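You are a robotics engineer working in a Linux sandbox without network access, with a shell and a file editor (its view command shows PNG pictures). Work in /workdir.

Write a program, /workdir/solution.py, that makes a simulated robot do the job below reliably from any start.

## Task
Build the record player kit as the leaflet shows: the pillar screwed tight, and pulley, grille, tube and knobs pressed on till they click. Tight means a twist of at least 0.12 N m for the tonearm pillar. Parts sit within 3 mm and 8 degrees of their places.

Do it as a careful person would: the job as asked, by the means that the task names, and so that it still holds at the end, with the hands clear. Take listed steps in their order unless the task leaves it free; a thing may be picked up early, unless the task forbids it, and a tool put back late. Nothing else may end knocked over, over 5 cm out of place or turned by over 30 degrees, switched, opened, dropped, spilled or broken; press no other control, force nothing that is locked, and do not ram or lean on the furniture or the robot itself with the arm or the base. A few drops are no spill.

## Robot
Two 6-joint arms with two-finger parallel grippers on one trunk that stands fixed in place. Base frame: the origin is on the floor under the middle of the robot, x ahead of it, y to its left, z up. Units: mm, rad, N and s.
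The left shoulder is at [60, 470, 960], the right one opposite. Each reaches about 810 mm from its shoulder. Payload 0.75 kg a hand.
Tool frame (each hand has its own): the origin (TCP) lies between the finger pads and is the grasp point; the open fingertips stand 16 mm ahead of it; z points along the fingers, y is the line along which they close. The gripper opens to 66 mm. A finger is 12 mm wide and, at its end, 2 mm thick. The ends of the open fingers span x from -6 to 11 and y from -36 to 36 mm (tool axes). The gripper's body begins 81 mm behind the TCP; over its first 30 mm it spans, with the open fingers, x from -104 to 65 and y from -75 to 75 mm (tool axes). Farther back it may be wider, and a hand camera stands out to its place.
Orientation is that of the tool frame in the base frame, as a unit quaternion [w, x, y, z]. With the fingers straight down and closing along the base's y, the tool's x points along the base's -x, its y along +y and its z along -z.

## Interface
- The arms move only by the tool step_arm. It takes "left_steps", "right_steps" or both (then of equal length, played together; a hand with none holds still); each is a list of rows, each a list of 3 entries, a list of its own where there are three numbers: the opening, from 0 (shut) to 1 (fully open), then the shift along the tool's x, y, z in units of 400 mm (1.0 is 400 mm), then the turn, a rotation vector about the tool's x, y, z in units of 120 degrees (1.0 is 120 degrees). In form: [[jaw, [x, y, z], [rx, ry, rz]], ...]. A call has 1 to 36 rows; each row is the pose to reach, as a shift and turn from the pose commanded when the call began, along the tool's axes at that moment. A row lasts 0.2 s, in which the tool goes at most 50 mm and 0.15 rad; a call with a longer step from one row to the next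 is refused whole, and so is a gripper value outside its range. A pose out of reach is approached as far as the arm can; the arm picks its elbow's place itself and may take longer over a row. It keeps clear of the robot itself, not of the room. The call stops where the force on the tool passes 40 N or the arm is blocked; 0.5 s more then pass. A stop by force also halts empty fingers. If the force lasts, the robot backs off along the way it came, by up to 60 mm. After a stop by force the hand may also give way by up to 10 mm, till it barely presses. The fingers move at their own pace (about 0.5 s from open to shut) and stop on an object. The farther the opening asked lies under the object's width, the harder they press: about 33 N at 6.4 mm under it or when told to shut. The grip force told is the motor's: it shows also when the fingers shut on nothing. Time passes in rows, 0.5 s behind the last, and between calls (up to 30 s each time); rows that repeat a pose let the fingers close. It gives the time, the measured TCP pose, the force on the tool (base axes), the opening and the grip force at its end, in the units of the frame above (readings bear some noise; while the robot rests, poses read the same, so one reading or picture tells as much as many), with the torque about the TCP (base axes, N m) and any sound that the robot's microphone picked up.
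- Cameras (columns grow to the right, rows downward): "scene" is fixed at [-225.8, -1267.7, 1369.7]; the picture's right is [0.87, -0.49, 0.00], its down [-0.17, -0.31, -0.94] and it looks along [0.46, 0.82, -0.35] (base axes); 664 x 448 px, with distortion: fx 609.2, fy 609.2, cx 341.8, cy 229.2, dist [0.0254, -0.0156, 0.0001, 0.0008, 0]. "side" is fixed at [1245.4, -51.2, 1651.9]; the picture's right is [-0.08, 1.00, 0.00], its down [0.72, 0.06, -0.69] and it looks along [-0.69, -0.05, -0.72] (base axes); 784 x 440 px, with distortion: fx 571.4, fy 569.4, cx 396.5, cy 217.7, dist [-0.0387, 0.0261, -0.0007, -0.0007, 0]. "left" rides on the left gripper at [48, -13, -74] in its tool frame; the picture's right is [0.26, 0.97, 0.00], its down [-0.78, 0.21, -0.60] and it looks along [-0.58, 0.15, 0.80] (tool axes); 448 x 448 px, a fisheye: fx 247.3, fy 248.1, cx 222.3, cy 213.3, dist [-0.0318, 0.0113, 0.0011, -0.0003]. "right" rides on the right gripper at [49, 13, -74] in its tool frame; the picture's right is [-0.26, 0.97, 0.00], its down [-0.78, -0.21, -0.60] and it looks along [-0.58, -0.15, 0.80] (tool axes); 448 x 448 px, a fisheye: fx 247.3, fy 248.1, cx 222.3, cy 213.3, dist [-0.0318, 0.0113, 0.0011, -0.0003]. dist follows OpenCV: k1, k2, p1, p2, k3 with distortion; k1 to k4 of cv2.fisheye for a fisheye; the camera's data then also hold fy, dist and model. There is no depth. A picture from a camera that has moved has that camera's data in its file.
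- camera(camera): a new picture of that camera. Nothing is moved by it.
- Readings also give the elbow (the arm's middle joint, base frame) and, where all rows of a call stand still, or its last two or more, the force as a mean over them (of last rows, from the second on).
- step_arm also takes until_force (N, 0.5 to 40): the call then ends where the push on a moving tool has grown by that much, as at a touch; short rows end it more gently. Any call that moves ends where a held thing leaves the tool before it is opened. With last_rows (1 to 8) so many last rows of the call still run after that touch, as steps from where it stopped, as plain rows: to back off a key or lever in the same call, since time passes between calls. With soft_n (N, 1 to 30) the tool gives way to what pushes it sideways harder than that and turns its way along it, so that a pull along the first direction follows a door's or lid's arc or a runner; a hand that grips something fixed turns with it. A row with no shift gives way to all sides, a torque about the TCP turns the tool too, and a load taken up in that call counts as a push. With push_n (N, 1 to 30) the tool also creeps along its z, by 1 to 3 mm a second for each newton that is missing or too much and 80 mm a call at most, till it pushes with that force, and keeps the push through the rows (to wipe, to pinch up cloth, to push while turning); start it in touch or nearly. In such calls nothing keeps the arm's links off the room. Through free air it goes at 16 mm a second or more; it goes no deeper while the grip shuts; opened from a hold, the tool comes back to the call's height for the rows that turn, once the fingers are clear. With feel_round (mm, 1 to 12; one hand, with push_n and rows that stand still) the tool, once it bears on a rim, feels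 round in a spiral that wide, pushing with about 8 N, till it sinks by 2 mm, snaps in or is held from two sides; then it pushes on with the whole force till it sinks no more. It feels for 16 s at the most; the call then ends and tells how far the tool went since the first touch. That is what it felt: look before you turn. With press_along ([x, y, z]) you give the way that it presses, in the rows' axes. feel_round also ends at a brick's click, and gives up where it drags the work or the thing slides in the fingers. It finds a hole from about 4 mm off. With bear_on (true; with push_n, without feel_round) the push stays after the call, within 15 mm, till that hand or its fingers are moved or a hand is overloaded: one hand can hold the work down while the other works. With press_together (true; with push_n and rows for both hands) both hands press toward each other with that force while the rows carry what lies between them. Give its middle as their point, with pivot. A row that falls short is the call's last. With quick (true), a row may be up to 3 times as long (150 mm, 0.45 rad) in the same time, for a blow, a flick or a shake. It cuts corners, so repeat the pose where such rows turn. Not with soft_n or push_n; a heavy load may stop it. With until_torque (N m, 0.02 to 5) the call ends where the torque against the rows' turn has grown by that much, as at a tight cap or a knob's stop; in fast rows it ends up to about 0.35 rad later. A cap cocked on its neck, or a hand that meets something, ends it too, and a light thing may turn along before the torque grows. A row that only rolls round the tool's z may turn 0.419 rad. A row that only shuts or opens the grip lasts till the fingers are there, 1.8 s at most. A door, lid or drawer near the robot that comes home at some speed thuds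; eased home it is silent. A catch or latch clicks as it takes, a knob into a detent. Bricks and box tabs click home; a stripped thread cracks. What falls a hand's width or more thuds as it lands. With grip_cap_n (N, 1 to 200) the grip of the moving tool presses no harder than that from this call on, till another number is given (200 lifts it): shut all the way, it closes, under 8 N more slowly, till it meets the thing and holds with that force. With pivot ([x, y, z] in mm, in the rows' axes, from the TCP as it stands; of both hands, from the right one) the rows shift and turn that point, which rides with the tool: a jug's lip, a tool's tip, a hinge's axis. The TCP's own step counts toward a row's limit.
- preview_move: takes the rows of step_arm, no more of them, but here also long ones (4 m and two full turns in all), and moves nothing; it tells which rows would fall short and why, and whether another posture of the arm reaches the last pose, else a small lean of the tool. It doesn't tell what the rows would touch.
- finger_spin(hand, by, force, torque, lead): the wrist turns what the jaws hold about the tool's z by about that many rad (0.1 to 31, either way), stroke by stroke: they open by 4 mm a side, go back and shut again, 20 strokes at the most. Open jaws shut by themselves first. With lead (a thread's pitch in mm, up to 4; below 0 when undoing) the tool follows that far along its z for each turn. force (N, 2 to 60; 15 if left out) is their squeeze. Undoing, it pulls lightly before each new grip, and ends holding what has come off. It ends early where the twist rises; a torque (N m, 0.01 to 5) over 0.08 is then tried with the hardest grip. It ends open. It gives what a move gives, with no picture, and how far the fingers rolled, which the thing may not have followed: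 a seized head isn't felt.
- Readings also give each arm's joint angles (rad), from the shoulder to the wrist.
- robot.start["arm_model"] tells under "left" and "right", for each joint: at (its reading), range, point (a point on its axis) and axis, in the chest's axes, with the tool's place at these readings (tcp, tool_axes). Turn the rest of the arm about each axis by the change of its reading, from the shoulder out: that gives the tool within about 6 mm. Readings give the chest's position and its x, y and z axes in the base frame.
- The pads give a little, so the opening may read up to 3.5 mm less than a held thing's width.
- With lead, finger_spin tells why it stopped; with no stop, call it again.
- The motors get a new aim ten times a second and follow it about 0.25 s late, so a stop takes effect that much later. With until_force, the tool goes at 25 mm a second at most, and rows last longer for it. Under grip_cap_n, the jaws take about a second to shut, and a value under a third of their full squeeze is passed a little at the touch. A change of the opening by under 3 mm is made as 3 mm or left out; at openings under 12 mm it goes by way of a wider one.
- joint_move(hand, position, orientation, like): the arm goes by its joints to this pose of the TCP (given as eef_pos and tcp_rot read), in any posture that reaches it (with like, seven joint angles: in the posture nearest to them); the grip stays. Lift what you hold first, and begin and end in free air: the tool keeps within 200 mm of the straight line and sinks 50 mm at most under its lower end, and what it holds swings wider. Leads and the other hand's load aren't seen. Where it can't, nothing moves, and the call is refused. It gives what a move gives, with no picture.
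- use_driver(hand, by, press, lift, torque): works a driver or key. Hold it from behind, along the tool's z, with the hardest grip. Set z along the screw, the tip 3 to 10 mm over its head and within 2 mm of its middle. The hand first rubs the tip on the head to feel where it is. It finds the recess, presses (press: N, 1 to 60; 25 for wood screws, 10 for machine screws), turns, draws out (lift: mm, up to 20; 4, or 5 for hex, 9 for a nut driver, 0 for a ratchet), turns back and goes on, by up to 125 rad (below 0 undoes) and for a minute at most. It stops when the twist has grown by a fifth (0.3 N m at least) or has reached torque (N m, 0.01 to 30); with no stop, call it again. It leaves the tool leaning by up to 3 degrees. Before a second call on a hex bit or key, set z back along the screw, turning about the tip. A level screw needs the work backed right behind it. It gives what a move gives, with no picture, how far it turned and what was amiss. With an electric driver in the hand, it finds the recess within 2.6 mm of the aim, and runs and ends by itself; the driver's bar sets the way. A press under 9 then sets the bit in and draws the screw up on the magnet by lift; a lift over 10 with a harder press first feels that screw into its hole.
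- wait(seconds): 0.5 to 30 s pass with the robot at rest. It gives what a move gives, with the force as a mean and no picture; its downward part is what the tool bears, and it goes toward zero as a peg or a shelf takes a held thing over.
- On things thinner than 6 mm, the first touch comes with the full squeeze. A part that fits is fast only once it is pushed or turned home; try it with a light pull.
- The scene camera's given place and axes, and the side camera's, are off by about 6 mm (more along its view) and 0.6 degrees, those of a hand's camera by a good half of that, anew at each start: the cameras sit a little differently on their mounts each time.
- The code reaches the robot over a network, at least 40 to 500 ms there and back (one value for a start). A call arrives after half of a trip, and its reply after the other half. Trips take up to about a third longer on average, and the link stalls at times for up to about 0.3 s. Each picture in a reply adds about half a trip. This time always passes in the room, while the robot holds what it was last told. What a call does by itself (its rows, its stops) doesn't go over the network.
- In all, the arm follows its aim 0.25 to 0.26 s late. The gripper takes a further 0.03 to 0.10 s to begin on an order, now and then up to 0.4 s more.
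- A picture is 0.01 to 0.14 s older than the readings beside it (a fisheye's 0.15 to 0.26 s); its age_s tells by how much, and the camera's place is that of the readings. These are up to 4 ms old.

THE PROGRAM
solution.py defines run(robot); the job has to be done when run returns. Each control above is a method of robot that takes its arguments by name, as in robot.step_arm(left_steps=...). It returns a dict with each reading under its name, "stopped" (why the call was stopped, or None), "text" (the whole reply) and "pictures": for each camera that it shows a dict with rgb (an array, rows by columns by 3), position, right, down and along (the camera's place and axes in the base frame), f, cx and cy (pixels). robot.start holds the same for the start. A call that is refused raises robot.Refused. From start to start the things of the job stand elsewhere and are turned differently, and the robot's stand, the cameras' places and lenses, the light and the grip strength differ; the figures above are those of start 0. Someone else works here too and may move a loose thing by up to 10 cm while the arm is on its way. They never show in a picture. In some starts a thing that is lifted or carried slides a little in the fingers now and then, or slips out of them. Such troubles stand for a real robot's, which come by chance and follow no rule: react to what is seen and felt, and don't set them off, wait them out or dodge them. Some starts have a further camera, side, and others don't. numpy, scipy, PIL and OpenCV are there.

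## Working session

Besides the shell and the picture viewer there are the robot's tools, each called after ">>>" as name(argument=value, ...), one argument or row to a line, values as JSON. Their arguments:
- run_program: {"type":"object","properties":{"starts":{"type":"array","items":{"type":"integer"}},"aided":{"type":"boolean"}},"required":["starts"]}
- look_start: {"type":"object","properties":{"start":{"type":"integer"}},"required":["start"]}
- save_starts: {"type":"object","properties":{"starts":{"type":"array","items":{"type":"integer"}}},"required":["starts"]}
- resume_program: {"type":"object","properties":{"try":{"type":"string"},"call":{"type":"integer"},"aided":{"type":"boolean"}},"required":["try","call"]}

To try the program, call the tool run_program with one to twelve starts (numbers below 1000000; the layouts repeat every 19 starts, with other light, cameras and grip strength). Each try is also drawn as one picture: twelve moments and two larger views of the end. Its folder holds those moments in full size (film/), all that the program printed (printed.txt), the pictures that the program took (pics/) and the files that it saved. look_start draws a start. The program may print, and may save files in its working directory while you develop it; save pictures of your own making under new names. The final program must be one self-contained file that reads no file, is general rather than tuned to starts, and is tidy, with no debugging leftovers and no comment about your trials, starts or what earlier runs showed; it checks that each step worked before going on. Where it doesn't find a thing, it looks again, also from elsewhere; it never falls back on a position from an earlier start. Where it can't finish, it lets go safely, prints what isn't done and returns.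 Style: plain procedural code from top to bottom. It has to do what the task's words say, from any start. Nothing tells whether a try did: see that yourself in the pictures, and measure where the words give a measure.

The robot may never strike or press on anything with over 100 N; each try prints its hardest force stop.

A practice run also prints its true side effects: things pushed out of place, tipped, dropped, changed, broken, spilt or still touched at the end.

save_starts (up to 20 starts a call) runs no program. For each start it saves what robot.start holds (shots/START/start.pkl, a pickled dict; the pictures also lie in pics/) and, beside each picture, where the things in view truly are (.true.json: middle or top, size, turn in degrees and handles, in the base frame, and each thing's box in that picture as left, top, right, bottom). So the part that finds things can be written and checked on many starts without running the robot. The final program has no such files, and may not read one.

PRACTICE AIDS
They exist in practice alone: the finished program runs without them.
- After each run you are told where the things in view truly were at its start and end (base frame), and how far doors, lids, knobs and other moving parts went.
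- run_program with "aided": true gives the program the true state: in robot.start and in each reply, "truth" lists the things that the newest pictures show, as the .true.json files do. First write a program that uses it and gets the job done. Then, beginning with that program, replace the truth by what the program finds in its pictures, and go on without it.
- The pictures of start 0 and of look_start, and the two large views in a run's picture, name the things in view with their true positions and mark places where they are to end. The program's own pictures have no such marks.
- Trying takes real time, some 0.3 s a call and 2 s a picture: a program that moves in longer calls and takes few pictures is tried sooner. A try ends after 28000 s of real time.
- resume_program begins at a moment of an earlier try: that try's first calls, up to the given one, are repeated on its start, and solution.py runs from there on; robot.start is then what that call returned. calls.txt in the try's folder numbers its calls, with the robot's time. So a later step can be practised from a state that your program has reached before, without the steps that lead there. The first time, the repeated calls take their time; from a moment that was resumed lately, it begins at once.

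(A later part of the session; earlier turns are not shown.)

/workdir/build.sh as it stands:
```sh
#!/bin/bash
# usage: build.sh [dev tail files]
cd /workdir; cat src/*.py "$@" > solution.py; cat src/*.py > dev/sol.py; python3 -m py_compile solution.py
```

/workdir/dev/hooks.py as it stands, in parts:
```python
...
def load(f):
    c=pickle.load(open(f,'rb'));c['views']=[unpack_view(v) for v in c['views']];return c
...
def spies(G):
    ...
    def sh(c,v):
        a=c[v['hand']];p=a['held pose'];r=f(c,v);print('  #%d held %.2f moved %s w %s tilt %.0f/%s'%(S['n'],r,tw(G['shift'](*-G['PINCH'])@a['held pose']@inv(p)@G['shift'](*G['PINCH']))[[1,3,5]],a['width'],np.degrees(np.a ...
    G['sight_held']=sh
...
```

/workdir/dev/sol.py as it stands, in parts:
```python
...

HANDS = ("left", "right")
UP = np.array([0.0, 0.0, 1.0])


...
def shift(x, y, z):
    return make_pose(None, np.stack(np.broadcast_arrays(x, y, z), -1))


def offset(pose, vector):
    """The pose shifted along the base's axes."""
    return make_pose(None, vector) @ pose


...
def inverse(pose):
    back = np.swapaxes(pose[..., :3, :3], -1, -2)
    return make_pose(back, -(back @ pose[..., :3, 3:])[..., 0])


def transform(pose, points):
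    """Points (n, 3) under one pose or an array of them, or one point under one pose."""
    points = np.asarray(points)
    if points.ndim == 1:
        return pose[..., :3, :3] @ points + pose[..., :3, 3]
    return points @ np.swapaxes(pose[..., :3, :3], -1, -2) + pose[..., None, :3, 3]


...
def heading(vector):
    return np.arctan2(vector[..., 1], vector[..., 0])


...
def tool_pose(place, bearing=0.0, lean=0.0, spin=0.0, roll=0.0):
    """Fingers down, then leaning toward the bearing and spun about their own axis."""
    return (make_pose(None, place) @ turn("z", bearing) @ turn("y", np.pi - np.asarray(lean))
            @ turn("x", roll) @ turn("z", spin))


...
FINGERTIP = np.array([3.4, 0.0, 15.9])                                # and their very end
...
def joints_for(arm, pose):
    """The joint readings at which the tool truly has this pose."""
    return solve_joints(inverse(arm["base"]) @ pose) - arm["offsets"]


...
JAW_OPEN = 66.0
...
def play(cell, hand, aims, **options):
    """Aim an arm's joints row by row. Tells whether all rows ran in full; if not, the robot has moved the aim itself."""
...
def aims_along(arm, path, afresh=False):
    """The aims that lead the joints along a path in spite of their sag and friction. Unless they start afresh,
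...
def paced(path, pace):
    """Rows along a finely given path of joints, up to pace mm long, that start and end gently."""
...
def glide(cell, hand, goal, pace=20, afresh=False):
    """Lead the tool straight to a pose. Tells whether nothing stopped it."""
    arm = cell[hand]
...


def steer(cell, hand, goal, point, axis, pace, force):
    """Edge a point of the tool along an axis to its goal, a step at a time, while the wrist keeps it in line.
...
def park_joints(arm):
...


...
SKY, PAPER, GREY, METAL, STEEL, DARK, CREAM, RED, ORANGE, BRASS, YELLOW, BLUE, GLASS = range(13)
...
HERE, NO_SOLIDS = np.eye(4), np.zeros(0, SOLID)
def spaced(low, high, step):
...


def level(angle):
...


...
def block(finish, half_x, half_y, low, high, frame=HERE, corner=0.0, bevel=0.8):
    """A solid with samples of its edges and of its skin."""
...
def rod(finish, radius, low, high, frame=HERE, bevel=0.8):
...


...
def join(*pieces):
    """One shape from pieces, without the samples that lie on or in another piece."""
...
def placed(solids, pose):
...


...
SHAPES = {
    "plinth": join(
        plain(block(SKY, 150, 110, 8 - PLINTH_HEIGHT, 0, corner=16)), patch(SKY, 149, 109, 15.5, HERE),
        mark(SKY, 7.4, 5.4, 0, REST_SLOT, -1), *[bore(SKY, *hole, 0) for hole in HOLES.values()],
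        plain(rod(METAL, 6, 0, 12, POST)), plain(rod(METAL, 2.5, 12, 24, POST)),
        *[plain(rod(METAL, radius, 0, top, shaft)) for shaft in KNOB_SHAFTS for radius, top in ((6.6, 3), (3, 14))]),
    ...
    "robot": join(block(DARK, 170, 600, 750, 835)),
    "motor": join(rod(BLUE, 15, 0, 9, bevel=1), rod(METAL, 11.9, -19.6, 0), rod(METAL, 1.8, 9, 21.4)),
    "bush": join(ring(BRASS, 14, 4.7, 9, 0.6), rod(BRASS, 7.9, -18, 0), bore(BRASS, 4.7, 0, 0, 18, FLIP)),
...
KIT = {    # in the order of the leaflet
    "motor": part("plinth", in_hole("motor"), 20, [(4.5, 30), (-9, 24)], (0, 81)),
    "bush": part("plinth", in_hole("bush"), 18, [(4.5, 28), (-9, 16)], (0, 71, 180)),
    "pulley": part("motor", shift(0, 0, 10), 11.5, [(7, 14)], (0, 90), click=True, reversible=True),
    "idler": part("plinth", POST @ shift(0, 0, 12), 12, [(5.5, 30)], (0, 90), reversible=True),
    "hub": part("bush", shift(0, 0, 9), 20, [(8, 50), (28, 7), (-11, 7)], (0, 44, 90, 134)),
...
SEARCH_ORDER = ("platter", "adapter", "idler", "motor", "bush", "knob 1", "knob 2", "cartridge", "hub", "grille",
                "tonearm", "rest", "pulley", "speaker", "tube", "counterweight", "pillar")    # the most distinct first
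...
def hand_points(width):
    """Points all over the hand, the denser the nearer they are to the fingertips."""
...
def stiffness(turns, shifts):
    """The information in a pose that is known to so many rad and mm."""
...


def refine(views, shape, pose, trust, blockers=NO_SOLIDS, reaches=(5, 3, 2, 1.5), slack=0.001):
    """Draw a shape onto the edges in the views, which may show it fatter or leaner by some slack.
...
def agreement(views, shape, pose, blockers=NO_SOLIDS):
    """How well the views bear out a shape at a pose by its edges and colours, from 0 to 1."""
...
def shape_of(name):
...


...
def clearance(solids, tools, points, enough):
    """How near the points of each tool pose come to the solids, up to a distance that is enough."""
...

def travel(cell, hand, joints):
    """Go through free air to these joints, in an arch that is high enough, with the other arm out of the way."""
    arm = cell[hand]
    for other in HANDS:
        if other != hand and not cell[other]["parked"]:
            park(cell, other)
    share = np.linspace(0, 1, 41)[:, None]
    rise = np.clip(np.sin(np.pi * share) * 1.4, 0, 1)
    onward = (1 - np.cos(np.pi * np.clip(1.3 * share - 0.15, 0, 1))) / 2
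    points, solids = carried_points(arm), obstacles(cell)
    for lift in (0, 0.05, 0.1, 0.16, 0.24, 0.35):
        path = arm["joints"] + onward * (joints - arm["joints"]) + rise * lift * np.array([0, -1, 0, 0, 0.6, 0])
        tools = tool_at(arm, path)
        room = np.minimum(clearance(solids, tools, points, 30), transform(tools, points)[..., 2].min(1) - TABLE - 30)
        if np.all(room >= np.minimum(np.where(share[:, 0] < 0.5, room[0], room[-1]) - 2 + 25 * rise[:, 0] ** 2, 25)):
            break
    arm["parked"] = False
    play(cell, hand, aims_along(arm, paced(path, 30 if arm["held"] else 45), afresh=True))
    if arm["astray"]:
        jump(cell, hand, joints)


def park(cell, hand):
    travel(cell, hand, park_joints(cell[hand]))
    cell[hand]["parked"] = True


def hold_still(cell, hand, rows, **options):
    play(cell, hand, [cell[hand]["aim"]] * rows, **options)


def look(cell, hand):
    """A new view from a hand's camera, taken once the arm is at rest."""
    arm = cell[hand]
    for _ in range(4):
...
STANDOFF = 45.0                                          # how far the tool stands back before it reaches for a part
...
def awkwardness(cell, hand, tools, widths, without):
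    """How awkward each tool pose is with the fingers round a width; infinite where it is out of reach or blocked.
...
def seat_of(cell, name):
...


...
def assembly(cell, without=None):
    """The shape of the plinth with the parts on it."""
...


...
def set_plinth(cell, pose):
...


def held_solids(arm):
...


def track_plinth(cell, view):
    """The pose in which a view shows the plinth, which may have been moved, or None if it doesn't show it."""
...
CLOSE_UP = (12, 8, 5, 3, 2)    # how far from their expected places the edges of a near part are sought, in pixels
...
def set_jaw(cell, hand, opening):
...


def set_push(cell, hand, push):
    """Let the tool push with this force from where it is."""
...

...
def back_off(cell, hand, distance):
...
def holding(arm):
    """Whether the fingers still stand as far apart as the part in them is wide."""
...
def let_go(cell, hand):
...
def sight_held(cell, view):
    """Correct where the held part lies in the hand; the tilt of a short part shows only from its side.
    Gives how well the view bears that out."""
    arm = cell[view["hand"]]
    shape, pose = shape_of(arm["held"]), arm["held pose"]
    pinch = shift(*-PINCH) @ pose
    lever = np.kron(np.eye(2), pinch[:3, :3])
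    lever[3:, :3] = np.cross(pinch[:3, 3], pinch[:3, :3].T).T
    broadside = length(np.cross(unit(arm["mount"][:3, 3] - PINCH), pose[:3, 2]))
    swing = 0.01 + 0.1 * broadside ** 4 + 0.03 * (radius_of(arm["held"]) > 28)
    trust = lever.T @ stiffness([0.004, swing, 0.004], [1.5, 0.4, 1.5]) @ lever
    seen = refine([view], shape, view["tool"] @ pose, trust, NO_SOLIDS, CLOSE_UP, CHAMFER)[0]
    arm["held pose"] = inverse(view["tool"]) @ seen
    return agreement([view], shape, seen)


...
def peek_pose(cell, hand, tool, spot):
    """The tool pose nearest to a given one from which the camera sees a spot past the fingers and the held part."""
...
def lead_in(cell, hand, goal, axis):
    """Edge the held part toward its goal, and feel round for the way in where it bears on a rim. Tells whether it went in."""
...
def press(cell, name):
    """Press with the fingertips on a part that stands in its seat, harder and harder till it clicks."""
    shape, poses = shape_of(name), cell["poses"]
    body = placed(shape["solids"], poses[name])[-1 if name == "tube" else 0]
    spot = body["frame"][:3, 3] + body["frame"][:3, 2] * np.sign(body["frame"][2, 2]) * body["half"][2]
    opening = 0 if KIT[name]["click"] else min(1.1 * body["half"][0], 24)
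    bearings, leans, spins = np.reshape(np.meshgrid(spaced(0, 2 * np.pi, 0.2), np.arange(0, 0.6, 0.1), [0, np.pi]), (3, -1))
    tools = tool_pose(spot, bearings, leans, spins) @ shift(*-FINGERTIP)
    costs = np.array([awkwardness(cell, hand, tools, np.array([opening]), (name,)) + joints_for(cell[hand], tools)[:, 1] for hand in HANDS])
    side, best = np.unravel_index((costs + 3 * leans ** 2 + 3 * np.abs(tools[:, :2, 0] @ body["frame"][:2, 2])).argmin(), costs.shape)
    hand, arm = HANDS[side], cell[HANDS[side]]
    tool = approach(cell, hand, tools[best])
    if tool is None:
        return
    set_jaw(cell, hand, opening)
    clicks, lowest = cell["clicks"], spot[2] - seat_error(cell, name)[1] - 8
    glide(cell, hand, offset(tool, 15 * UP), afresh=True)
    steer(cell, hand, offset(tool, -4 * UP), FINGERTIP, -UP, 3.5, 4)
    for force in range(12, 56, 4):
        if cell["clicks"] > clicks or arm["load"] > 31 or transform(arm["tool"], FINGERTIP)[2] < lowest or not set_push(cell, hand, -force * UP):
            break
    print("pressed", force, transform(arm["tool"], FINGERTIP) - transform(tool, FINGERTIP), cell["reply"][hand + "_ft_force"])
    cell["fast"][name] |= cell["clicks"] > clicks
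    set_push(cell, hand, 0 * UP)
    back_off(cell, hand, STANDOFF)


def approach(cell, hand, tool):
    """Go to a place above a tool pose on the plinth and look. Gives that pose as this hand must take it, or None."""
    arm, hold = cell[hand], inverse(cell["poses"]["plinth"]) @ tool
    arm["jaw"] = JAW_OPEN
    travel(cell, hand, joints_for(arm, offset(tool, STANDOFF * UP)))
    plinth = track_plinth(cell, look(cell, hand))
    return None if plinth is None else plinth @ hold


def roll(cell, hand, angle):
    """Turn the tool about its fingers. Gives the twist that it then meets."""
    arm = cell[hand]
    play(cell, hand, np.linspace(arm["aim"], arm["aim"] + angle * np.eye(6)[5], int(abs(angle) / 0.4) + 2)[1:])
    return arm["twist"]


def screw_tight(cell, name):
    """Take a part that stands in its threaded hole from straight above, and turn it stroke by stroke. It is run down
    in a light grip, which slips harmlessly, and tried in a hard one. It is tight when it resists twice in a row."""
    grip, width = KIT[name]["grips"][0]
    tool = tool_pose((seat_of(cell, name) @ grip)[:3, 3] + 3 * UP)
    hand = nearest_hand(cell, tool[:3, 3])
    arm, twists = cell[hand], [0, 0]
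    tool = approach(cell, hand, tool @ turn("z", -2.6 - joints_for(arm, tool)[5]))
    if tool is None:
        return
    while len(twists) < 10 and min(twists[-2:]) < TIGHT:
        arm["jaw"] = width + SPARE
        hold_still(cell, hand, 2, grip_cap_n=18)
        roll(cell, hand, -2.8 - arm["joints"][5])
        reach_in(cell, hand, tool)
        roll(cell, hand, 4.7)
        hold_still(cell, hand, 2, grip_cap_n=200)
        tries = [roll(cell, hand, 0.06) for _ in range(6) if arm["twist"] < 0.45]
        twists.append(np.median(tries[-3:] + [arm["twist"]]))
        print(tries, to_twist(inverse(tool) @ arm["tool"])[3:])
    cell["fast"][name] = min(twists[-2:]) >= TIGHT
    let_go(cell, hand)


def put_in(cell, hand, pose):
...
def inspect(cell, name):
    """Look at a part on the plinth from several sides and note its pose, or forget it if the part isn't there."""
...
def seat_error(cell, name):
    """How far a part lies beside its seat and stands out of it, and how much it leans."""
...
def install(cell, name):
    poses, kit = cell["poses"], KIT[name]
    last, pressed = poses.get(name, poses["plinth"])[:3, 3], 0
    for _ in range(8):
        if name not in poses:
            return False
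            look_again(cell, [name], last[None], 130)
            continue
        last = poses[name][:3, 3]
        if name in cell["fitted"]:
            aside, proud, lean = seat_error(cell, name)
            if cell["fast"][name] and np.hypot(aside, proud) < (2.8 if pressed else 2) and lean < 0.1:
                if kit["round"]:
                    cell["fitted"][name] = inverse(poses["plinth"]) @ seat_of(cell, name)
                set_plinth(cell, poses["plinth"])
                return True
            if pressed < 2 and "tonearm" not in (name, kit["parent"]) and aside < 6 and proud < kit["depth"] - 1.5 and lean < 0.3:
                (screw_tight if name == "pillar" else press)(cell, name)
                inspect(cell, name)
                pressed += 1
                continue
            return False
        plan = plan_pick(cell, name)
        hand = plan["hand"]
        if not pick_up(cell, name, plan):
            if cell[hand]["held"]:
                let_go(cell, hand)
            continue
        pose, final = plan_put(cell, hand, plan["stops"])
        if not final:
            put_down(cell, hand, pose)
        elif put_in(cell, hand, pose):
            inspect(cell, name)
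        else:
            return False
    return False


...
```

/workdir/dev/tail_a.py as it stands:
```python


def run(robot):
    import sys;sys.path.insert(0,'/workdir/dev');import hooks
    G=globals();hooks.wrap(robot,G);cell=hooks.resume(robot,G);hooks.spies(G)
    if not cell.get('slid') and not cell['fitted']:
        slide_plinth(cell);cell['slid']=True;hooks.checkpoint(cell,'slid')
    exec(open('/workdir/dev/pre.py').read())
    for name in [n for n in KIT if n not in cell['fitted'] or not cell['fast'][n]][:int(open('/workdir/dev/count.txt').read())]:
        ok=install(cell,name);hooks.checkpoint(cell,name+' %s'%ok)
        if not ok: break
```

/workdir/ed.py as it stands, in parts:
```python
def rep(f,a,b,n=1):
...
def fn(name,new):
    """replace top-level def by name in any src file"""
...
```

View /workdir/v/a.png

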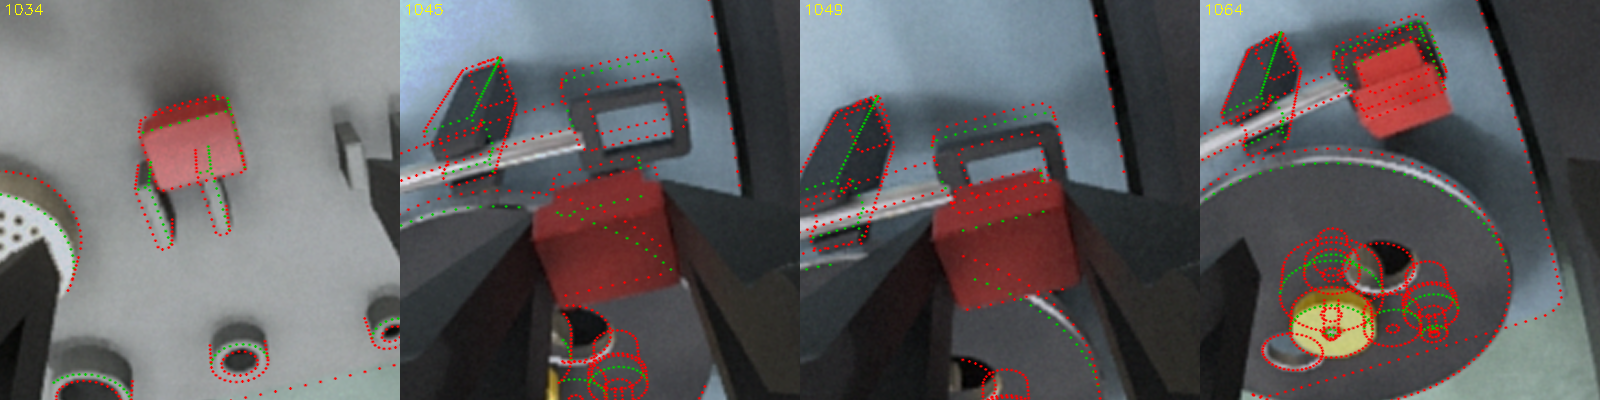

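```bash
cd /workdir && python - <<'E'
from ed import *
fn('put_in','''def sight_seat(cell, view, plinth):
    """Where a view shows the held part's seat, given where it shows the plinth. The tonearm swings, so it is fitted anew."""
    arm = cell[view["hand"]]
    kit = KIT[arm["held"]]
    parent = plinth @ cell["fitted"].get(kit["parent"], HERE)
    if kit["parent"] == "tonearm":
        parent = refine([view], SHAPES["tonearm"], parent, stiffness([0.002, 0.01, 0.04], [1, 1, 0.2]), held_solids(arm), CLOSE_UP)[0]
        cell["fitted"]["tonearm"] = inverse(plinth) @ parent
    return parent @ kit["seat"]


def put_in(cell, hand, pose):
    """Lead the held part into its seat, trying round it if need be, and let go. Tells whether it went in."""
    arm = cell[hand]
    name, clicks = arm["held"], cell["clicks"]
    kit, seat = KIT[name], seat_of(cell, name)
    spin = inverse(seat) @ pose
    far, close = shift(0, 0, kit["depth"] + np.array([28, 11])) @ spin
    travel(cell, hand, joints_for(arm, peek_pose(cell, hand, seat @ far @ inverse(arm["held pose"]), seat[:3, 3])))
    view = look(cell, hand)
    plinth = track_plinth(cell, view)
    if plinth is None or not sight_held(cell, view):
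        return False
    seat = sight_seat(cell, view, plinth)
    travel(cell, hand, joints_for(arm, seat @ far @ inverse(arm["held pose"])))
    for attempt in range(4):
        glide(cell, hand, seat @ close @ inverse(arm["held pose"]), 14, afresh=True)
        view = look(cell, hand)
        if not sight_held(cell, view):
            return False
        plinth = refine([view], assembly(cell), plinth, stiffness(0.002, 0.6), held_solids(arm))[0]
        seat = sight_seat(cell, view, plinth)
        if lead_in(cell, hand, seat @ shift(*1.2 * np.sqrt(attempt) * level(2.4 * attempt)) @ spin, -seat[:3, 2]):
            cell["fast"][name] = cell["clicks"] > clicks if kit["click"] else name != "pillar"
            let_go(cell, hand)
            cell["fitted"][name] = inverse(plinth) @ seat @ spin
            set_plinth(cell, plinth)
            return True
        glide(cell, hand, seat @ far @ inverse(arm["held pose"]), 14, afresh=True)
    return False
''')
rep('70','''    Gives how well the view bears that out."""''','''    Tells whether the part is still there."""''')
rep('70','''    return agreement([view], shape, seen)
''','''    print("   held score %.2f" % agreement([view], shape, seen))
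    return holding(arm)
''')
rep('/workdir/dev/hooks.py',"held %.2f moved","held %d moved")
E
./build.sh dev/tail_a.py
```

```text
(no output)
```

>>> resume_program(
  try="026_start0",
  call=1030,
  aided=true,
)

```text
start 0: the program ran to its end; ended at 1408 s after 43 calls; force stops 0; side effects: none; picture: runs/029_start0/film.png
truly, at the start (base frame, mm): player plinth middle [550.0, 70.0, 772.0], turned -90.0 degrees; brass bearing bush middle [514.0, 237.0, 752.0], turned -27.0 degrees; small motor middle [444.0, 231.0, 755.0], turned -3.0 degrees; rubber idler wheel middle [511.0, -314.0, 751.0], turned -91.0 degrees; drive hub middle [447.0, 339.0, 770.0], turned 48.0 degrees; turntable platter middle [600.0, 380.0, 765.0], turned 0.0 degrees; singles adapter middle [440.0, -333.0, 751.0], turned -90.0 degrees; forked arm rest middle [590.0, -210.0, 782.0], turned -90.0 degrees; tonearm middle [547.0, -145.0, 764.0], turned -90.0 degrees; counterweight middle [519.0, -92.0, 749.0], turned -11.0 degrees; pickup cartridge middle [569.0, -262.0, 758.0], turned -180.0 degrees; small speaker middle [724.0, -314.0, 755.0], turned 152.0 degrees; motor pulley middle [623.0, -220.0, 753.0], turned 31.0 degrees; tonearm pillar middle [690.0, -222.0, 757.0], turned 114.0 degrees; speaker grille middle [590.0, -333.0, 753.0], turned -90.0 degrees; amplifier tube middle [681.0, -156.0, 756.0], turned 51.0 degrees
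truly, at the end (base frame, mm): player plinth middle [293.0, 36.0, 772.0], turned -91.0 degrees; drive hub middle [293.0, 92.0, 800.0], turned -79.0 degrees; turntable platter middle [293.0, 91.0, 812.0], turned 27.0 degrees; singles adapter middle [294.0, 92.0, 822.0], turned -168.0 degrees; forked arm rest middle [264.0, -18.0, 802.0], turned -91.0 degrees; tonearm middle [301.0, -18.0, 832.0], turned -92.0 degrees; counterweight middle [381.0, -21.0, 832.0], turned 88.0 degrees; pickup cartridge middle [218.0, -16.0, 839.0], turned -92.0 degrees; small speaker middle [724.0, -314.0, 755.0], turned 152.0 degrees; tonearm pillar middle [354.0, -20.0, 804.0], turned -104.0 degrees; speaker grille middle [590.0, -333.0, 753.0], turned -90.0 degrees; amplifier tube middle [681.0, -156.0, 757.0], turned 51.0 degrees; ribbed knob middle [396.0, -125.0, 753.0], turned -22.0 degrees; ribbed knob middle [491.0, -380.0, 752.0], turned -5.0 degrees; parts board middle [550.0, 380.0, 753.0], turned -90.0 degrees; parts board middle [550.0, -240.0, 751.0], turned -90.0 degrees
resume /workdir/runs/026_start0/ck1030.pkl 1030 0.1
  #1030 plan_pick cartridge right w24 pitch 8 cost 0.1+0.3
  #1040 reach_in miss [ 1.7 -0.7  1.5] width 22.8
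   held score 0.33
  #1044 held 1 moved [-0.9 -2.5 -1.3] w 22.8 tilt 0/1
   held score 0.35
  #1048 held 1 moved [-0.2  0.   0. ] w 22.8 tilt 1/2
entry [ 0.1  0.1 -6.5] [-0.5, -1.7, 4.1]
left [0.1 0.5 0.8] [0.8, 0.1, 4.2]
  #1073 inspect 3 views 0.42 at [ 53.  -73.5  58.4] err [1.6 7.5 3.5] TRUE [ 53.3 -74.1  59. ] tilt 5
== cartridge False: call 1072, clock 1408, cpu 3, real 78
```

```bash
cd /workdir && python - <<'E'
from ed import *
rep('25','''    "motor": join(rod(BLUE''','''    "hand": join(block(DARK, 40, 50, -75, -25), block(DARK, 45, 95, -122, -55), rod(DARK, 65, -260, -100),
                 block(DARK, 112, 46, -160, -60, shift(-25, 0, 0))),
    "motor": join(rod(BLUE''')
fn('approach','')
fn('press','''def approach(cell, hand, tool):
    """Go to a place above a tool pose on the plinth and look. Gives that pose as this hand must take it."""
    arm, hold = cell[hand], inverse(cell["poses"]["plinth"]) @ tool
    arm["jaw"] = JAW_OPEN
    travel(cell, hand, joints_for(arm, offset(tool, STANDOFF * UP)))
    plinth = track_plinth(cell, look(cell, hand))
    return tool if plinth is None else plinth @ hold


def pressing_costs(cell, hand, name, opening):
    """Tool poses that set the fingertips on top of a part, and their costs."""
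    body = placed(shape_of(name)["solids"], cell["poses"][name])[-1 if name == "tube" else 0]
    spot = body["frame"][:3, 3] + body["frame"][:3, 2] * np.sign(body["frame"][2, 2]) * body["half"][2]
    bearings, leans, spins = np.reshape(np.meshgrid(spaced(0, 2 * np.pi, 0.3), np.arange(0, 0.9, 0.12), np.arange(4) * np.pi / 2), (3, -1))
    tools = tool_pose(spot, bearings, leans, spins) @ shift(*-FINGERTIP)
    return tools, (awkwardness(cell, hand, tools, np.array([opening]), (name,)) + joints_for(cell[hand], tools)[:, 1] + 3 * leans ** 2
                   + opening * np.abs(tools[:, 2, 1]) / 2 + 3 * np.abs(tools[:, :2, 0] @ body["frame"][:2, 2]))


def touch(cell, hand, tool, opening):
    """Lower the fingertips onto a part on the plinth."""
    tool = approach(cell, hand, tool)
    set_jaw(cell, hand, opening)
    glide(cell, hand, offset(tool, 15 * UP), afresh=True)
    steer(cell, hand, offset(tool, -10 * UP), FINGERTIP, -UP, 3.5, 4)


def hold_down(cell, hand, tool):
    """Let the other hand bear on the tonearm's hub, so that this one can press at a tool pose without tipping the tonearm."""
    helper = HANDS[hand == "left"]
    tools, costs = pressing_costs(cell, helper, "tonearm", 0)
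    busy = np.concatenate([placed(SHAPES["hand"]["solids"], offset(tool, rise * UP)) for rise in (0, 50)])
    touch(cell, helper, tools[(costs + (50 - clearance(busy, tools, hand_points(JAW_OPEN), 50)) ** 2 / 300).argmin()], 0)
    set_push(cell, helper, -20 * UP)
    cell["poses"]["hand"], cell[helper]["parked"] = cell[helper]["tool"], True


def ease_off(cell):
    """Take back each hand that presses on something."""
    cell["poses"].pop("hand", None)
    for hand in sorted(HANDS, key=lambda hand: cell[hand]["parked"]):
        if cell[hand]["push"].any():
            set_push(cell, hand, 0 * UP)
            back_off(cell, hand, STANDOFF)
            cell[hand]["parked"] = False


def press(cell, name):
    """Press with the fingertips on a part that stands in its seat, harder and harder till it clicks."""
    opening = 0 if KIT[name]["click"] else min(1.1 * shape_of(name)["solids"]["half"][0, 0], 24)
    hands = [hand for hand in HANDS if not cell[hand]["push"].any()]
    tools, costs = map(np.array, zip(*[pressing_costs(cell, hand, name, opening) for hand in hands]))
    side, best = np.unravel_index(costs.argmin(), costs.shape)
    hand, arm, tool = hands[side], cell[hands[side]], tools[side, best]
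    if name == "cartridge" and len(hands) == 2:
        hold_down(cell, hand, tool)
    clicks, lowest = cell["clicks"], transform(tool, FINGERTIP)[2] - seat_error(cell, name)[1] - 6
    touch(cell, hand, tool, opening)
    for force in range(12, 56, 4):
        going = set_push(cell, hand, -force * UP)
        print("pressed", force, transform(arm["tool"], FINGERTIP) - transform(tool, FINGERTIP), cell["reply"]["left_ft_force"], cell["reply"]["right_ft_force"])
        if not going or cell["clicks"] > clicks or arm["load"] > 31 or transform(arm["tool"], FINGERTIP)[2] < lowest:
            break
    cell["fast"][name] |= cell["clicks"] > clicks
    ease_off(cell)
''')
rep('70','''        elif put_in(cell, hand, pose):
            inspect(cell, name)
        else:
''','''            continue
        if name == "cartridge":
            hold_down(cell, hand, pose @ inverse(cell[hand]["held pose"]))
        if put_in(cell, hand, pose):
            if name == "cartridge":
                press(cell, name)
            inspect(cell, name)
        else:
''')
rep('70','if pressed < 2 and "tonearm" not in (name, kit["parent"]) and aside < 6','if pressed < 2 and name != "counterweight" and aside < 6')
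E
./build.sh dev/tail_a.py; cd dev; python - <<'E'
from dv import *
for s in range(19):
    p=pickle.load(open(f'found{s}.pkl','rb'))['plinth'];print(s,p[:2,3].round(),np.degrees(heading(p[:3,0])).round(),end='; ')
E
```

```text
0 [552.  71.] -90.0; 1 [486. -53.] -92.0; 2 [514.  24.] 3.0; 3 [551. -30.] -93.0; 4 [485.   5.] -169.0; 5 [547.  63.] -91.0; 6 [484. -28.] 165.0; 7 [475. -37.] -174.0; 8 [553. 121.] -90.0; 9 [532.  67.] 79.0; 10 [456. -20.] 12.0; 11 [554.  76.] -89.0; 12 [555.  16.] -90.0; 13 [552. -18.] -91.0; 14 [551. -25.] -89.0; 15 [552.  18.] -90.0; 16 [554.  17.] -90.0; 17 [555. -34.] -90.0; 18 [503. -38.] 176.0; 
```

>>> resume_program(
  try="026_start0",
  call=1030,
  aided=true,
)

```text
start 0: the program crashed; ended at 1458 s after 72 calls; force stops 0; side effects: none; picture: runs/030_start0/film.png
truly, at the start (base frame, mm): player plinth middle [550.0, 70.0, 772.0], turned -90.0 degrees; brass bearing bush middle [514.0, 237.0, 752.0], turned -27.0 degrees; small motor middle [444.0, 231.0, 755.0], turned -3.0 degrees; rubber idler wheel middle [511.0, -314.0, 751.0], turned -91.0 degrees; drive hub middle [447.0, 339.0, 770.0], turned 48.0 degrees; turntable platter middle [600.0, 380.0, 765.0], turned 0.0 degrees; singles adapter middle [440.0, -333.0, 751.0], turned -90.0 degrees; forked arm rest middle [590.0, -210.0, 782.0], turned -90.0 degrees; tonearm middle [547.0, -145.0, 764.0], turned -90.0 degrees; counterweight middle [519.0, -92.0, 749.0], turned -11.0 degrees; pickup cartridge middle [569.0, -262.0, 758.0], turned -180.0 degrees; small speaker middle [724.0, -314.0, 755.0], turned 152.0 degrees; motor pulley middle [623.0, -220.0, 753.0], turned 31.0 degrees; tonearm pillar middle [690.0, -222.0, 757.0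], turned 114.0 degrees; speaker grille middle [590.0, -333.0, 753.0], turned -90.0 degrees; amplifier tube middle [681.0, -156.0, 756.0], turned 51.0 degrees
truly, at the end (base frame, mm): player plinth middle [293.0, 36.0, 772.0], turned -91.0 degrees; drive hub middle [294.0, 92.0, 800.0], turned -79.0 degrees; turntable platter middle [293.0, 91.0, 812.0], turned 27.0 degrees; singles adapter middle [294.0, 92.0, 822.0], turned -168.0 degrees; forked arm rest middle [264.0, -19.0, 802.0], turned -91.0 degrees; tonearm middle [302.0, -19.0, 832.0], turned -90.0 degrees; counterweight middle [382.0, -20.0, 832.0], turned 90.0 degrees; pickup cartridge middle [219.0, -19.0, 833.0], turned -91.0 degrees; small speaker middle [724.0, -314.0, 755.0], turned 152.0 degrees; tonearm pillar middle [354.0, -20.0, 804.0], turned -104.0 degrees; speaker grille middle [590.0, -333.0, 753.0], turned -90.0 degrees; amplifier tube middle [681.0, -156.0, 757.0], turned 51.0 degrees; ribbed knob middle [396.0, -125.0, 753.0], turned -22.0 degrees; ribbed knob middle [491.0, -380.0, 752.0], turned -5.0 degrees; parts board middle [550.0, -240.0, 751.0], turned -90.0 degrees; parts board middle [550.0, 380.0, 753.0], turned -90.0 degrees
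nd, park_joints(cell[hand]))
    ~~~~~~^^^^^^^^^^^^^^^^^^^^^^^^^^^^^^^^^^^^^
  File "solution.py", line 1085, in travel
    park(cell, other)
    ~~~~^^^^^^^^^^^^^
  File "solution.py", line 1103, in park
    travel(cell, hand, park_joints(cell[hand]))
    ~~~~~~^^^^^^^^^^^^^^^^^^^^^^^^^^^^^^^^^^^^^
  File "solution.py", line 1085, in travel
    park(cell, other)
    ~~~~^^^^^^^^^^^^^
  File "solution.py", line 1103, in park
    travel(cell, hand, park_joints(cell[hand]))
    ~~~~~~^^^^^^^^^^^^^^^^^^^^^^^^^^^^^^^^^^^^^
  File "solution.py", line 1085, in travel
    park(cell, other)
    ~~~~^^^^^^^^^^^^^
  File "solution.py", line 1103, in park
    travel(cell, hand, park_joints(cell[hand]))
    ~~~~~~^^^^^^^^^^^^^^^^^^^^^^^^^^^^^^^^^^^^^
  File "solution.py", line 1085, in travel
    park(cell, other)
    ~~~~^^^^^^^^^^^^^
  File "solution.py", line 1103, in park
    travel(cell, hand, park_joints(cell[hand]))
    ~~~~~~^^^^^^^^^^^^^^^^^^^^^^^^^^^^^^^^^^^^^
  File "solution.py", line 1085, in travel
    park(cell, other)
    ~~~~^^^^^^^^^^^^^
  File "solution.py", line 1103, in park
    travel(cell, hand, park_joints(cell[hand]))
    ~~~~~~^^^^^^^^^^^^^^^^^^^^^^^^^^^^^^^^^^^^^
  File "solution.py", line 1085, in travel
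    park(cell, other)
    ~~~~^^^^^^^^^^^^^
  File "solution.py", line 1103, in park
    travel(cell, hand, park_joints(cell[hand]))
    ~~~~~~^^^^^^^^^^^^^^^^^^^^^^^^^^^^^^^^^^^^^
  File "solution.py", line 1085, in travel
    park(cell, other)
    ~~~~^^^^^^^^^^^^^
  File "solution.py", line 1103, in park
    travel(cell, hand, park_joints(cell[hand]))
                       ~~~~~~~~~~~^^^^^^^^^^^^
  File "solution.py", line 294, in park_joints
    return joints_for(arm, tool_pose([350, 520 * side, 1000], 0.17 * side))
  File "solution.py", line 137, in joints_for
    return solve_joints(inverse(arm["base"]) @ pose) - arm["offsets"]
                        ~~~~~~~^^^^^^^^^^^^^
  File "solution.py", line 62, in inverse
    return make_pose(back, -(back @ pose[..., :3, 3:])[..., 0])
  File "solution.py", line 24, in make_pose
    pose = np.zeros(np.broadcast_shapes(rotation.shape[:-2], place.shape[:-1]) + (4, 4))
                    ~~~~~~~~~~~~~~~~~~~^^^^^^^^^^^^^^^^^^^^^^^^^^^^^^^^^^^^^^^
    return _broadcast_shape(*arrays)
RecursionError: maximum recursion depth exceeded
```

```bash
cd /workdir && head -24 runs/030_start0/printed.txt | cut -c1-160; ls runs/030_start0/film
```

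```text
resume /workdir/runs/026_start0/ck1030.pkl 1030 0.1
  #1030 plan_pick cartridge right w24 pitch 8 cost 0.1+0.3
  #1040 reach_in miss [0.4 0.1 0.4] width 22.8
   held score 0.38
  #1058 held 1 moved [0.5 1.4 1.2] w 22.8 tilt 1/1
   held score 0.40
  #1062 held 1 moved [ 0.5 -0.2  0.2] w 22.8 tilt 1/1
entry [ 0.1  1.6 -2.2] [0.6, 0.8, 4.7]
  #1072 the right went: [-0.4, -4.5, -7.5]
felt [-0.4 -2.3 -9.1] [1.2, 2.0, 0.2]
left [-0.2  0.   1.5] [-0.4, 2.4, 5.9]
pressed 12 [-0.3 -1.   2. ] [-1.4, 0.5, 17.6] [-0.9, 0.8, 7.5]
pressed 16 [ 0.1 -1.   1.5] [-1.4, -0.1, 17.1] [1.0, 1.6, 12.9]
pressed 20 [ 0.3 -1.7  1.3] [-1.8, 1.4, 15.6] [0.9, 2.8, 16.1]
pressed 24 [ 0.4 -2.1  1.2] [-2.4, 2.7, 16.1] [1.9, 2.4, 19.4]
pressed 28 [ 0.3 -2.4  1. ] [-0.9, 2.5, 16.3] [1.9, 6.0, 24.4]
pressed 32 [ 0.3 -2.9  0.9] [-1.9, 1.7, 16.3] [3.0, 4.7, 26.7]
pressed 36 [ 0.6 -4.   0.9] [-2.5, 2.6, 16.8] [2.4, 3.2, 32.4]
Traceback (most recent call last):
  File "solution.py", line 1818, in run
00_1355s.png
01_1355s.png
02_1355s.png
03_1427s.png
04_1427s.png
05_1427s.png
06_1427s.png
07_1427s.png
08_1427s.png
09_1458s.png
10_1458s.png
11_1458s.png
```

```bash
cd /workdir && python - <<'E'
from ed import *
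rep('50','''def travel(cell, hand, joints):
    """Go through free air to these joints, in an arch that is high enough, with the other arm out of the way."""
    arm = cell[hand]
    for other in HANDS:
        if other != hand and not cell[other]["parked"]:
            park(cell, other)
''','''def swing(cell, hand, joints):
    """Go through free air to these joints, in an arch that is high enough."""
    arm = cell[hand]
''')
rep('50','''    arm["parked"] = False
    play(cell, hand, aims_along(arm, paced(path, 30''','''    play(cell, hand, aims_along(arm, paced(path, 30''')
fn('park','''def park(cell, hand):
    if not cell[hand]["parked"]:
        swing(cell, hand, park_joints(cell[hand]))
    cell[hand]["parked"] = True


def travel(cell, hand, joints):
    """Go to these joints, with the other arm out of the way."""
    park(cell, OTHER[hand])
    cell[hand]["parked"] = False
    swing(cell, hand, joints)
''')
rep('10','HANDS = ("left", "right")\n','HANDS = ("left", "right")\nOTHER = {"left": "right", "right": "left"}\n')
rep('70','HANDS[hand == "left"]','OTHER[hand]')
rep('70','''        going = set_push(cell, hand, -force * UP)
        print("pressed", force, transform(arm["tool"], FINGERTIP) - transform(tool, FINGERTIP), cell["reply"]["left_ft_force"], cell["reply"]["right_ft_force"])
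''','''        going = set_push(cell, hand, -force * UP)
''')
rep('70','''    cell["fast"][name] |= cell["clicks"] > clicks
''','''    print("pressed", force, transform(arm["tool"], FINGERTIP) - transform(tool, FINGERTIP), cell["reply"][hand + "_ft_force"])
    cell["fast"][name] |= cell["clicks"] > clicks
''')
E
./build.sh dev/tail_a.py
```

```text
(no output)
```

>>> resume_program(
  try="026_start0",
  call=1030,
  aided=true,
)

```text
start 0: the program ran to its end; ended at 1921 s after 412 calls; force stops 0; side effects: none; picture: runs/031_start0/film.png
truly, at the start (base frame, mm): player plinth middle [550.0, 70.0, 772.0], turned -90.0 degrees; brass bearing bush middle [514.0, 237.0, 752.0], turned -27.0 degrees; small motor middle [444.0, 231.0, 755.0], turned -3.0 degrees; rubber idler wheel middle [511.0, -314.0, 751.0], turned -91.0 degrees; drive hub middle [447.0, 339.0, 770.0], turned 48.0 degrees; turntable platter middle [600.0, 380.0, 765.0], turned 0.0 degrees; singles adapter middle [440.0, -333.0, 751.0], turned -90.0 degrees; forked arm rest middle [590.0, -210.0, 782.0], turned -90.0 degrees; tonearm middle [547.0, -145.0, 764.0], turned -90.0 degrees; counterweight middle [519.0, -92.0, 749.0], turned -11.0 degrees; pickup cartridge middle [569.0, -262.0, 758.0], turned -180.0 degrees; small speaker middle [724.0, -314.0, 755.0], turned 152.0 degrees; motor pulley middle [623.0, -220.0, 753.0], turned 31.0 degrees; tonearm pillar middle [690.0, -222.0, 757.0], turned 114.0 degrees; speaker grille middle [590.0, -333.0, 753.0], turned -90.0 degrees; amplifier tube middle [681.0, -156.0, 756.0], turned 51.0 degrees
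truly, at the end (base frame, mm): player plinth middle [293.0, 36.0, 772.0], turned -91.0 degrees; drive hub middle [294.0, 92.0, 800.0], turned -79.0 degrees; turntable platter middle [293.0, 91.0, 812.0], turned 27.0 degrees; singles adapter middle [294.0, 92.0, 822.0], turned -168.0 degrees; forked arm rest middle [264.0, -18.0, 802.0], turned -92.0 degrees; tonearm middle [301.0, -19.0, 832.0], turned -91.0 degrees; counterweight middle [381.0, -21.0, 832.0], turned 89.0 degrees; pickup cartridge middle [218.0, -18.0, 833.0], turned -92.0 degrees; small speaker middle [364.0, -77.0, 778.0], turned -56.0 degrees; tonearm pillar middle [354.0, -20.0, 804.0], turned -104.0 degrees; speaker grille middle [363.0, -77.0, 788.0], turned -75.0 degrees; amplifier tube middle [296.0, -76.0, 804.0], turned -44.0 degrees; ribbed knob middle [251.0, -80.0, 793.0], turned -152.0 degrees; ribbed knob middle [207.0, -79.0, 793.0], turned -120.0 degrees; parts board middle [550.0, 380.0, 753.0], turned -90.0 degrees; parts board middle [550.0, -240.0, 751.0], turned -90.0 degrees
5+3.7
  #1190 reach_in miss [-0.3  0.5  0.2] width 40.5
   held score 0.23
  #1194 held 1 moved [ 1.7 -0.1  1.2] w 40.5 tilt 59/57
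  #1204 plan_pick speaker right w42 pitch 30 cost 0.4+0.3
  #1214 reach_in miss [-0.2 -0.2  0.7] width 40.5
   held score 0.65
  #1218 held 1 moved [ 0.  -0.2  0.3] w 40.5 tilt 0/1
   held score 0.73
  #1222 held 1 moved [ 0.  -0.   0.1] w 40.5 tilt 0/1
entry [ 0.1 -0.4 -5.1] [-0.7, -1.0, 2.1]
left [ 0.5 -0.2  5.1] [0.3, -3.3, 7.1]
  #1246 inspect 3 views 0.72 at [112.1  72.3  -2.6] err [ 0.3 -0.1  0.5] TRUE [111.7  73.   -2. ] tilt 0
== speaker True: call 1245, clock 1655, cpu 19, real 609
  #1246 plan_pick grille right w50 pitch 0 cost 0.0+0.2
  #1256 reach_in miss [ 1.7  0.9 -0.2] width 48.8
   held score 0.39
  #1260 held 1 moved [ 0.3 -1.9 -0.3] w 48.8 tilt 0/1
   held score 0.46
  #1265 held 1 moved [ 0.3 -0.2  0.3] w 48.8 tilt 0/1
entry [-0.2 -0.3 -5.6] [0.2, -1.2, 2.0]
left [0.3 0.6 0.2] [-3.5, -4.1, 13.4]
  #1288 inspect 3 views 0.51 at [112.   72.    8.3] err [0.  0.3 0.6] TRUE [111.8  72.    9. ] tilt 0
  #1303 heard: snap
pressed 24 [-0.1 -0.4 -0.3] [2.7, 3.7, 16.5]
  #1314 inspect 3 views 0.46 at [112.1  72.    7.9] err [ 0.1 -0.1  0.3] TRUE [111.8  72.    8. ] tilt 0
== grille True: call 1313, clock 1746, cpu 24, real 735
  #1314 plan_pick knob 1 right w22 pitch 22 cost 0.5+0.2
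  #1324 reach_in miss [-0.3  0.6  0.1] width 21.8
   held score 0.28
  #1328 held 1 moved [-0.2  0.3  0.1] w 21.8 tilt 0/None
   held score 0.46
  #1332 held 1 moved [0.  0.4 0.3] w 21.8 tilt 0/None
entry [ 0.2 -0.2 -5.8] [0.3, -0.9, 2.0]
left [0.8 0.6 1.5] [-0.7, -2.1, 8.6]
  #1354 inspect 3 views 0.55 at [117.1 -39.8  11.9] err [0.2 0.9 1.2] None
  #1366 heard: snap
pressed 20 [-0.4 -1.7  0.5] [0.4, 1.4, 15.7]
  #1377 inspect 3 views 0.49 at [116.8 -40.1  10.9] err [ 0.2 -0.1  0.7] None
== knob 1 True: call 1376, clock 1831, cpu 29, real 870
  #1377 plan_pick knob 2 right w22 pitch 38 cost 1.0+1.2
  #1387 reach_in miss [ 1.8 -0.   1.1] width 21.8
   held score 0.37
  #1391 held 1 moved [ 0.1 -1.6 -0.4] w 21.8 tilt 0/None
   held score 0.29
  #1395 held 1 moved [ 0.1 -1.6 -0.7] w 21.8 tilt 0/None
entry [-0.7  0.2 -5.2] [1.8, 0.5, 2.6]
left [0.  0.8 0.3] [-0.5, -4.6, 12.5]
  #1418 inspect 3 views 0.48 at [116.9 -84.   11.7] err [0.1 0.7 1.7] None
  #1431 heard: snap
pressed 20 [-0.7  0.7  0.7] [1.2, 1.6, 18.2]
  #1442 inspect 3 views 0.52 at [116.9 -83.8  11.3] err [0.2 0.3 2.2] None
== knob 2 True: call 1441, clock 1921, cpu 34, real 1007
```

```bash
cd /workdir && head -34 runs/031_start0/printed.txt | grep -v "held score"| cut -c1-160; tail -3 runs/031_start0/calls.txt | cut -c1-200
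```

```text
resume /workdir/runs/026_start0/ck1030.pkl 1030 0.1
  #1030 plan_pick cartridge right w24 pitch 8 cost 0.1+0.3
  #1040 reach_in miss [ 1.3 -0.2  0.1] width 22.8
  #1057 held 1 moved [-0.7 -1.9 -0.8] w 22.8 tilt 0/1
  #1061 held 1 moved [-0.2 -0.   0.2] w 22.8 tilt 1/2
entry [ 0.1  1.  -5.3] [-0.4, -0.7, 5.6]
left [0.  1.8 0.8] [-1.5, -2.3, 10.2]
pressed 40 [ 0.6 -4.8  0.9] [1.4, 3.2, 33.0]
  #1110 inspect 3 views 0.36 at [ 54.  -74.2  50. ] err [ 1.6 -1.   0.8] TRUE [ 55.3 -74.   53. ] tilt 0
== cartridge True: call 1109, clock 1456, cpu 5, real 334
  #1110 plan_pick tube right w22 pitch 60 cost 2.2+1.1
  #1122 reach_in miss [-0.1  2.4  0.4] width 20.2
  #1126 held 1 moved [0.9 0.5 0.6] w 20.2 tilt 1/2
  #1130 held 1 moved [-1.4  0.4 -0.1] w 20.2 tilt 1/2
entry [-0.3  0.8 -2.8] [-2.5, -4.0, 5.6]
  #1138 the right went: [-0.1, 0.4, -6.6] | row 2 (right hand): SANK
felt [-0.3  1.2 -9. ] [0.3, -1.7, 0.3]
left [-0.3  1.4  0.7] [-3.7, -7.1, 8.0]
  #1152 inspect 3 views 0.29 at [111.7   5.6  24. ] err [0.6 1.5 2.5] TRUE [111.9   5.   25. ] tilt 0
  #1168 heard: snap
pressed 28 [ 0.9  0.  -1.4] [-1.0, -2.1, 27.2]
  #1179 inspect 3 views 0.27 at [111.5   5.7  23. ] err [0.9 0.5 2.9] TRUE [111.9   5.   24. ] tilt 0
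== tube True: call 1178, clock 1562, cpu 13, real 496
  #1179 plan_pick speaker right w42 pitch 90 cost 0.5+3.7
  #1190 reach_in miss [-0.3  0.5  0.2] width 40.5
  #1194 held 1 moved [ 1.7 -0.1  1.2] w 40.5 tilt 59/57
  #1204 plan_pick speaker right w42 pitch 30 cost 0.4+0.3
  #1214 reach_in miss [-0.2 -0.2  0.7] width 40.5
1440 1920.3 s step_arm
1441 1921.2 s step_arm
1442 1921.3 s camera
```

View /workdir/runs/031_start0/film.png

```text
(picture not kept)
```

```bash
cd /workdir/dev && export OMP_NUM_THREADS=1 && cat t11.py t3.py tail_survey.py; free -m
```

```text
# plan all picks offline
from dv import *
for s in map(int,sys.argv[1:]):
    cell=pickle.load(open(f'cell{s}.pkl','rb'));cell['views']=[];cell['poses']=P=pickle.load(open(f'found{s}.pkl','rb'));t0=time.time()
    h,H,w=plan_slide(cell);o=["slide %s %s %s %s"%(h,w[0][:2,3].round(),w[-1][:2,3].round(),np.degrees(np.arcsin(H[2,:2])).round())]
    if len(w): P['plinth']=w[-1]
    for n in KIT:
        if n in P:
            p=plan_pick(cell,n);d=min(length((middle(n,P[n])-cell[h]['shoulder'][:3,3])[:2]) for h in HANDS)
            if p is None: o.append('%s NONE(d%.0f t%.0f)'%(n.upper(),d,np.degrees(np.arccos(P[n][2,2]))))
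            elif p['cost']>1.8: o.append('%s %.1f+%.1f p%.0f'%(n,p['pick'],p['left'],np.degrees(np.arccos(-p['hold'][2,2]))))
        else: o.append(n+'?')
        P[n]=seat_of(cell,n)
    print(s,'%.0fs'%(time.time()-t0),'; '.join(o),flush=True)
from dv import *
import hooks
ORDER=SEARCH_ORDER
TN={'speaker':'small speaker','tonearm':'tonearm','motor':'small motor','tube':'amplifier tube'}
def truth_of(T,n):
    r=[t for t in T if (t['name']==TN[n] if n in TN else n.split()[0] in t['name'])];return r[-1] if r and 'knob' not in n else None
if __name__=='__main__':
  ims=[]
  for s in map(int,sys.argv[1:]):
    cell=hooks.load(f'/workdir/dev/cell{s}.pkl');V=cell['views'];o=[];t0=time.time()
    tp=truth_of(cell['truth'],'plinth');W=shift(*tp['centre'][:2],780)@turn('z',np.radians(tp['yaw']))@inverse(cell['poses']['plinth'])
    sc={};f0=sol.find
    def f(cell,n,V):
        r=f0(cell,n,V);sc[n]=r;return r
    y=cell['poses']['plinth'][1,3]
    for n,pl in(('left tray',(550,y+310,746)),('right tray',(550,y-310,746)),('leaflet',(730,y,740))):
        if n not in cell['poses']: cell['poses'][n]=find_furniture(cell,n,V,pl)
    sol.find=f;find_parts(cell,KIT,V);sol.find=f0
    for n in('left tray','right tray','leaflet'):
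        p=cell['poses'][n];o.append('%d,%d,%d'%(*(W@p)[:2,3],np.degrees(heading(p[:3,0]))))
    for n in ORDER:
        c,p=sc[n];tr=truth_of(cell['truth'],n)
        if p is None: o.append(n+' NONE');ims.append(np.zeros((110,110,3),np.uint8));continue
        m=middle(n,p);e=length(transform(W,m)-tr['centre']) if tr else 0;tilt=np.degrees(np.arccos(np.clip(p[2,2],-1,1)))
        bad=tr and (e>14 or (n!='counterweight' and abs(tilt-tr['tilt'])>8 and not (KIT[n]['reversible'] and abs(180-tilt-tr['tilt'])<8)))
        o.append('%02d'%(c*100)+('!%s e%.0f t%.0f/%d'%(n,e,tilt,tr['tilt']) if bad else ''))
        ims.append(crop(best_views(V,m,20,1)[0],shape_of(n),p,110,'%.2f'%c))
    print(s,'%.0fs'%(time.time()-t0),' '.join(o));pickle.dump(cell['poses'],open(f'/workdir/dev/found{s}.pkl','wb'))
  grid(ims,len(ORDER),f'/workdir/v/d{sys.argv[1]}.png')


def find_parts(cell, names, views): pass
def run(robot):
    import sys,pickle;sys.path.insert(0,'/workdir/dev');import hooks
    cell=new_cell(robot);truth={}
    cam=robot.camera
    def camera(camera):
        r=cam(camera=camera);truth.update({t['name']: t for t in r['truth']});return r
    robot.camera=camera
    ok=survey(cell);cell['truth']=list(truth.values());print(ok,cell['reply']['clock'])
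    pickle.dump(hooks.pack(cell),open('cell.pkl','wb'))
               total        used        free      shared  buff/cache   available
Mem:            3984         335        3629          13         246        3648
Swap:              0           0           0
```

```bash
cd /workdir && ./build.sh dev/tail_a.py && cd dev && export OMP_NUM_THREADS=1 && sed -i "s/cell=hooks.load(f'\/workdir\/dev\/cell{s}.pkl');V/cell=hooks.load(f'\/workdir\/dev\/cell{s}.pkl');cell['fitted']={};V/" t3.py && (python t3.py 0 1 2 3 4 5 6 7 8 9 > a.txt & python t3.py 10 11 12 13 14 15 16 17 18 > b.txt; wait); python -c "from sol import *;print(SEARCH_ORDER)"; cat a.txt b.txt
```

```text
Still running in the background as job /tmp/bash_jobs.1000/48f307b7ebd4 (pid 6777).
```

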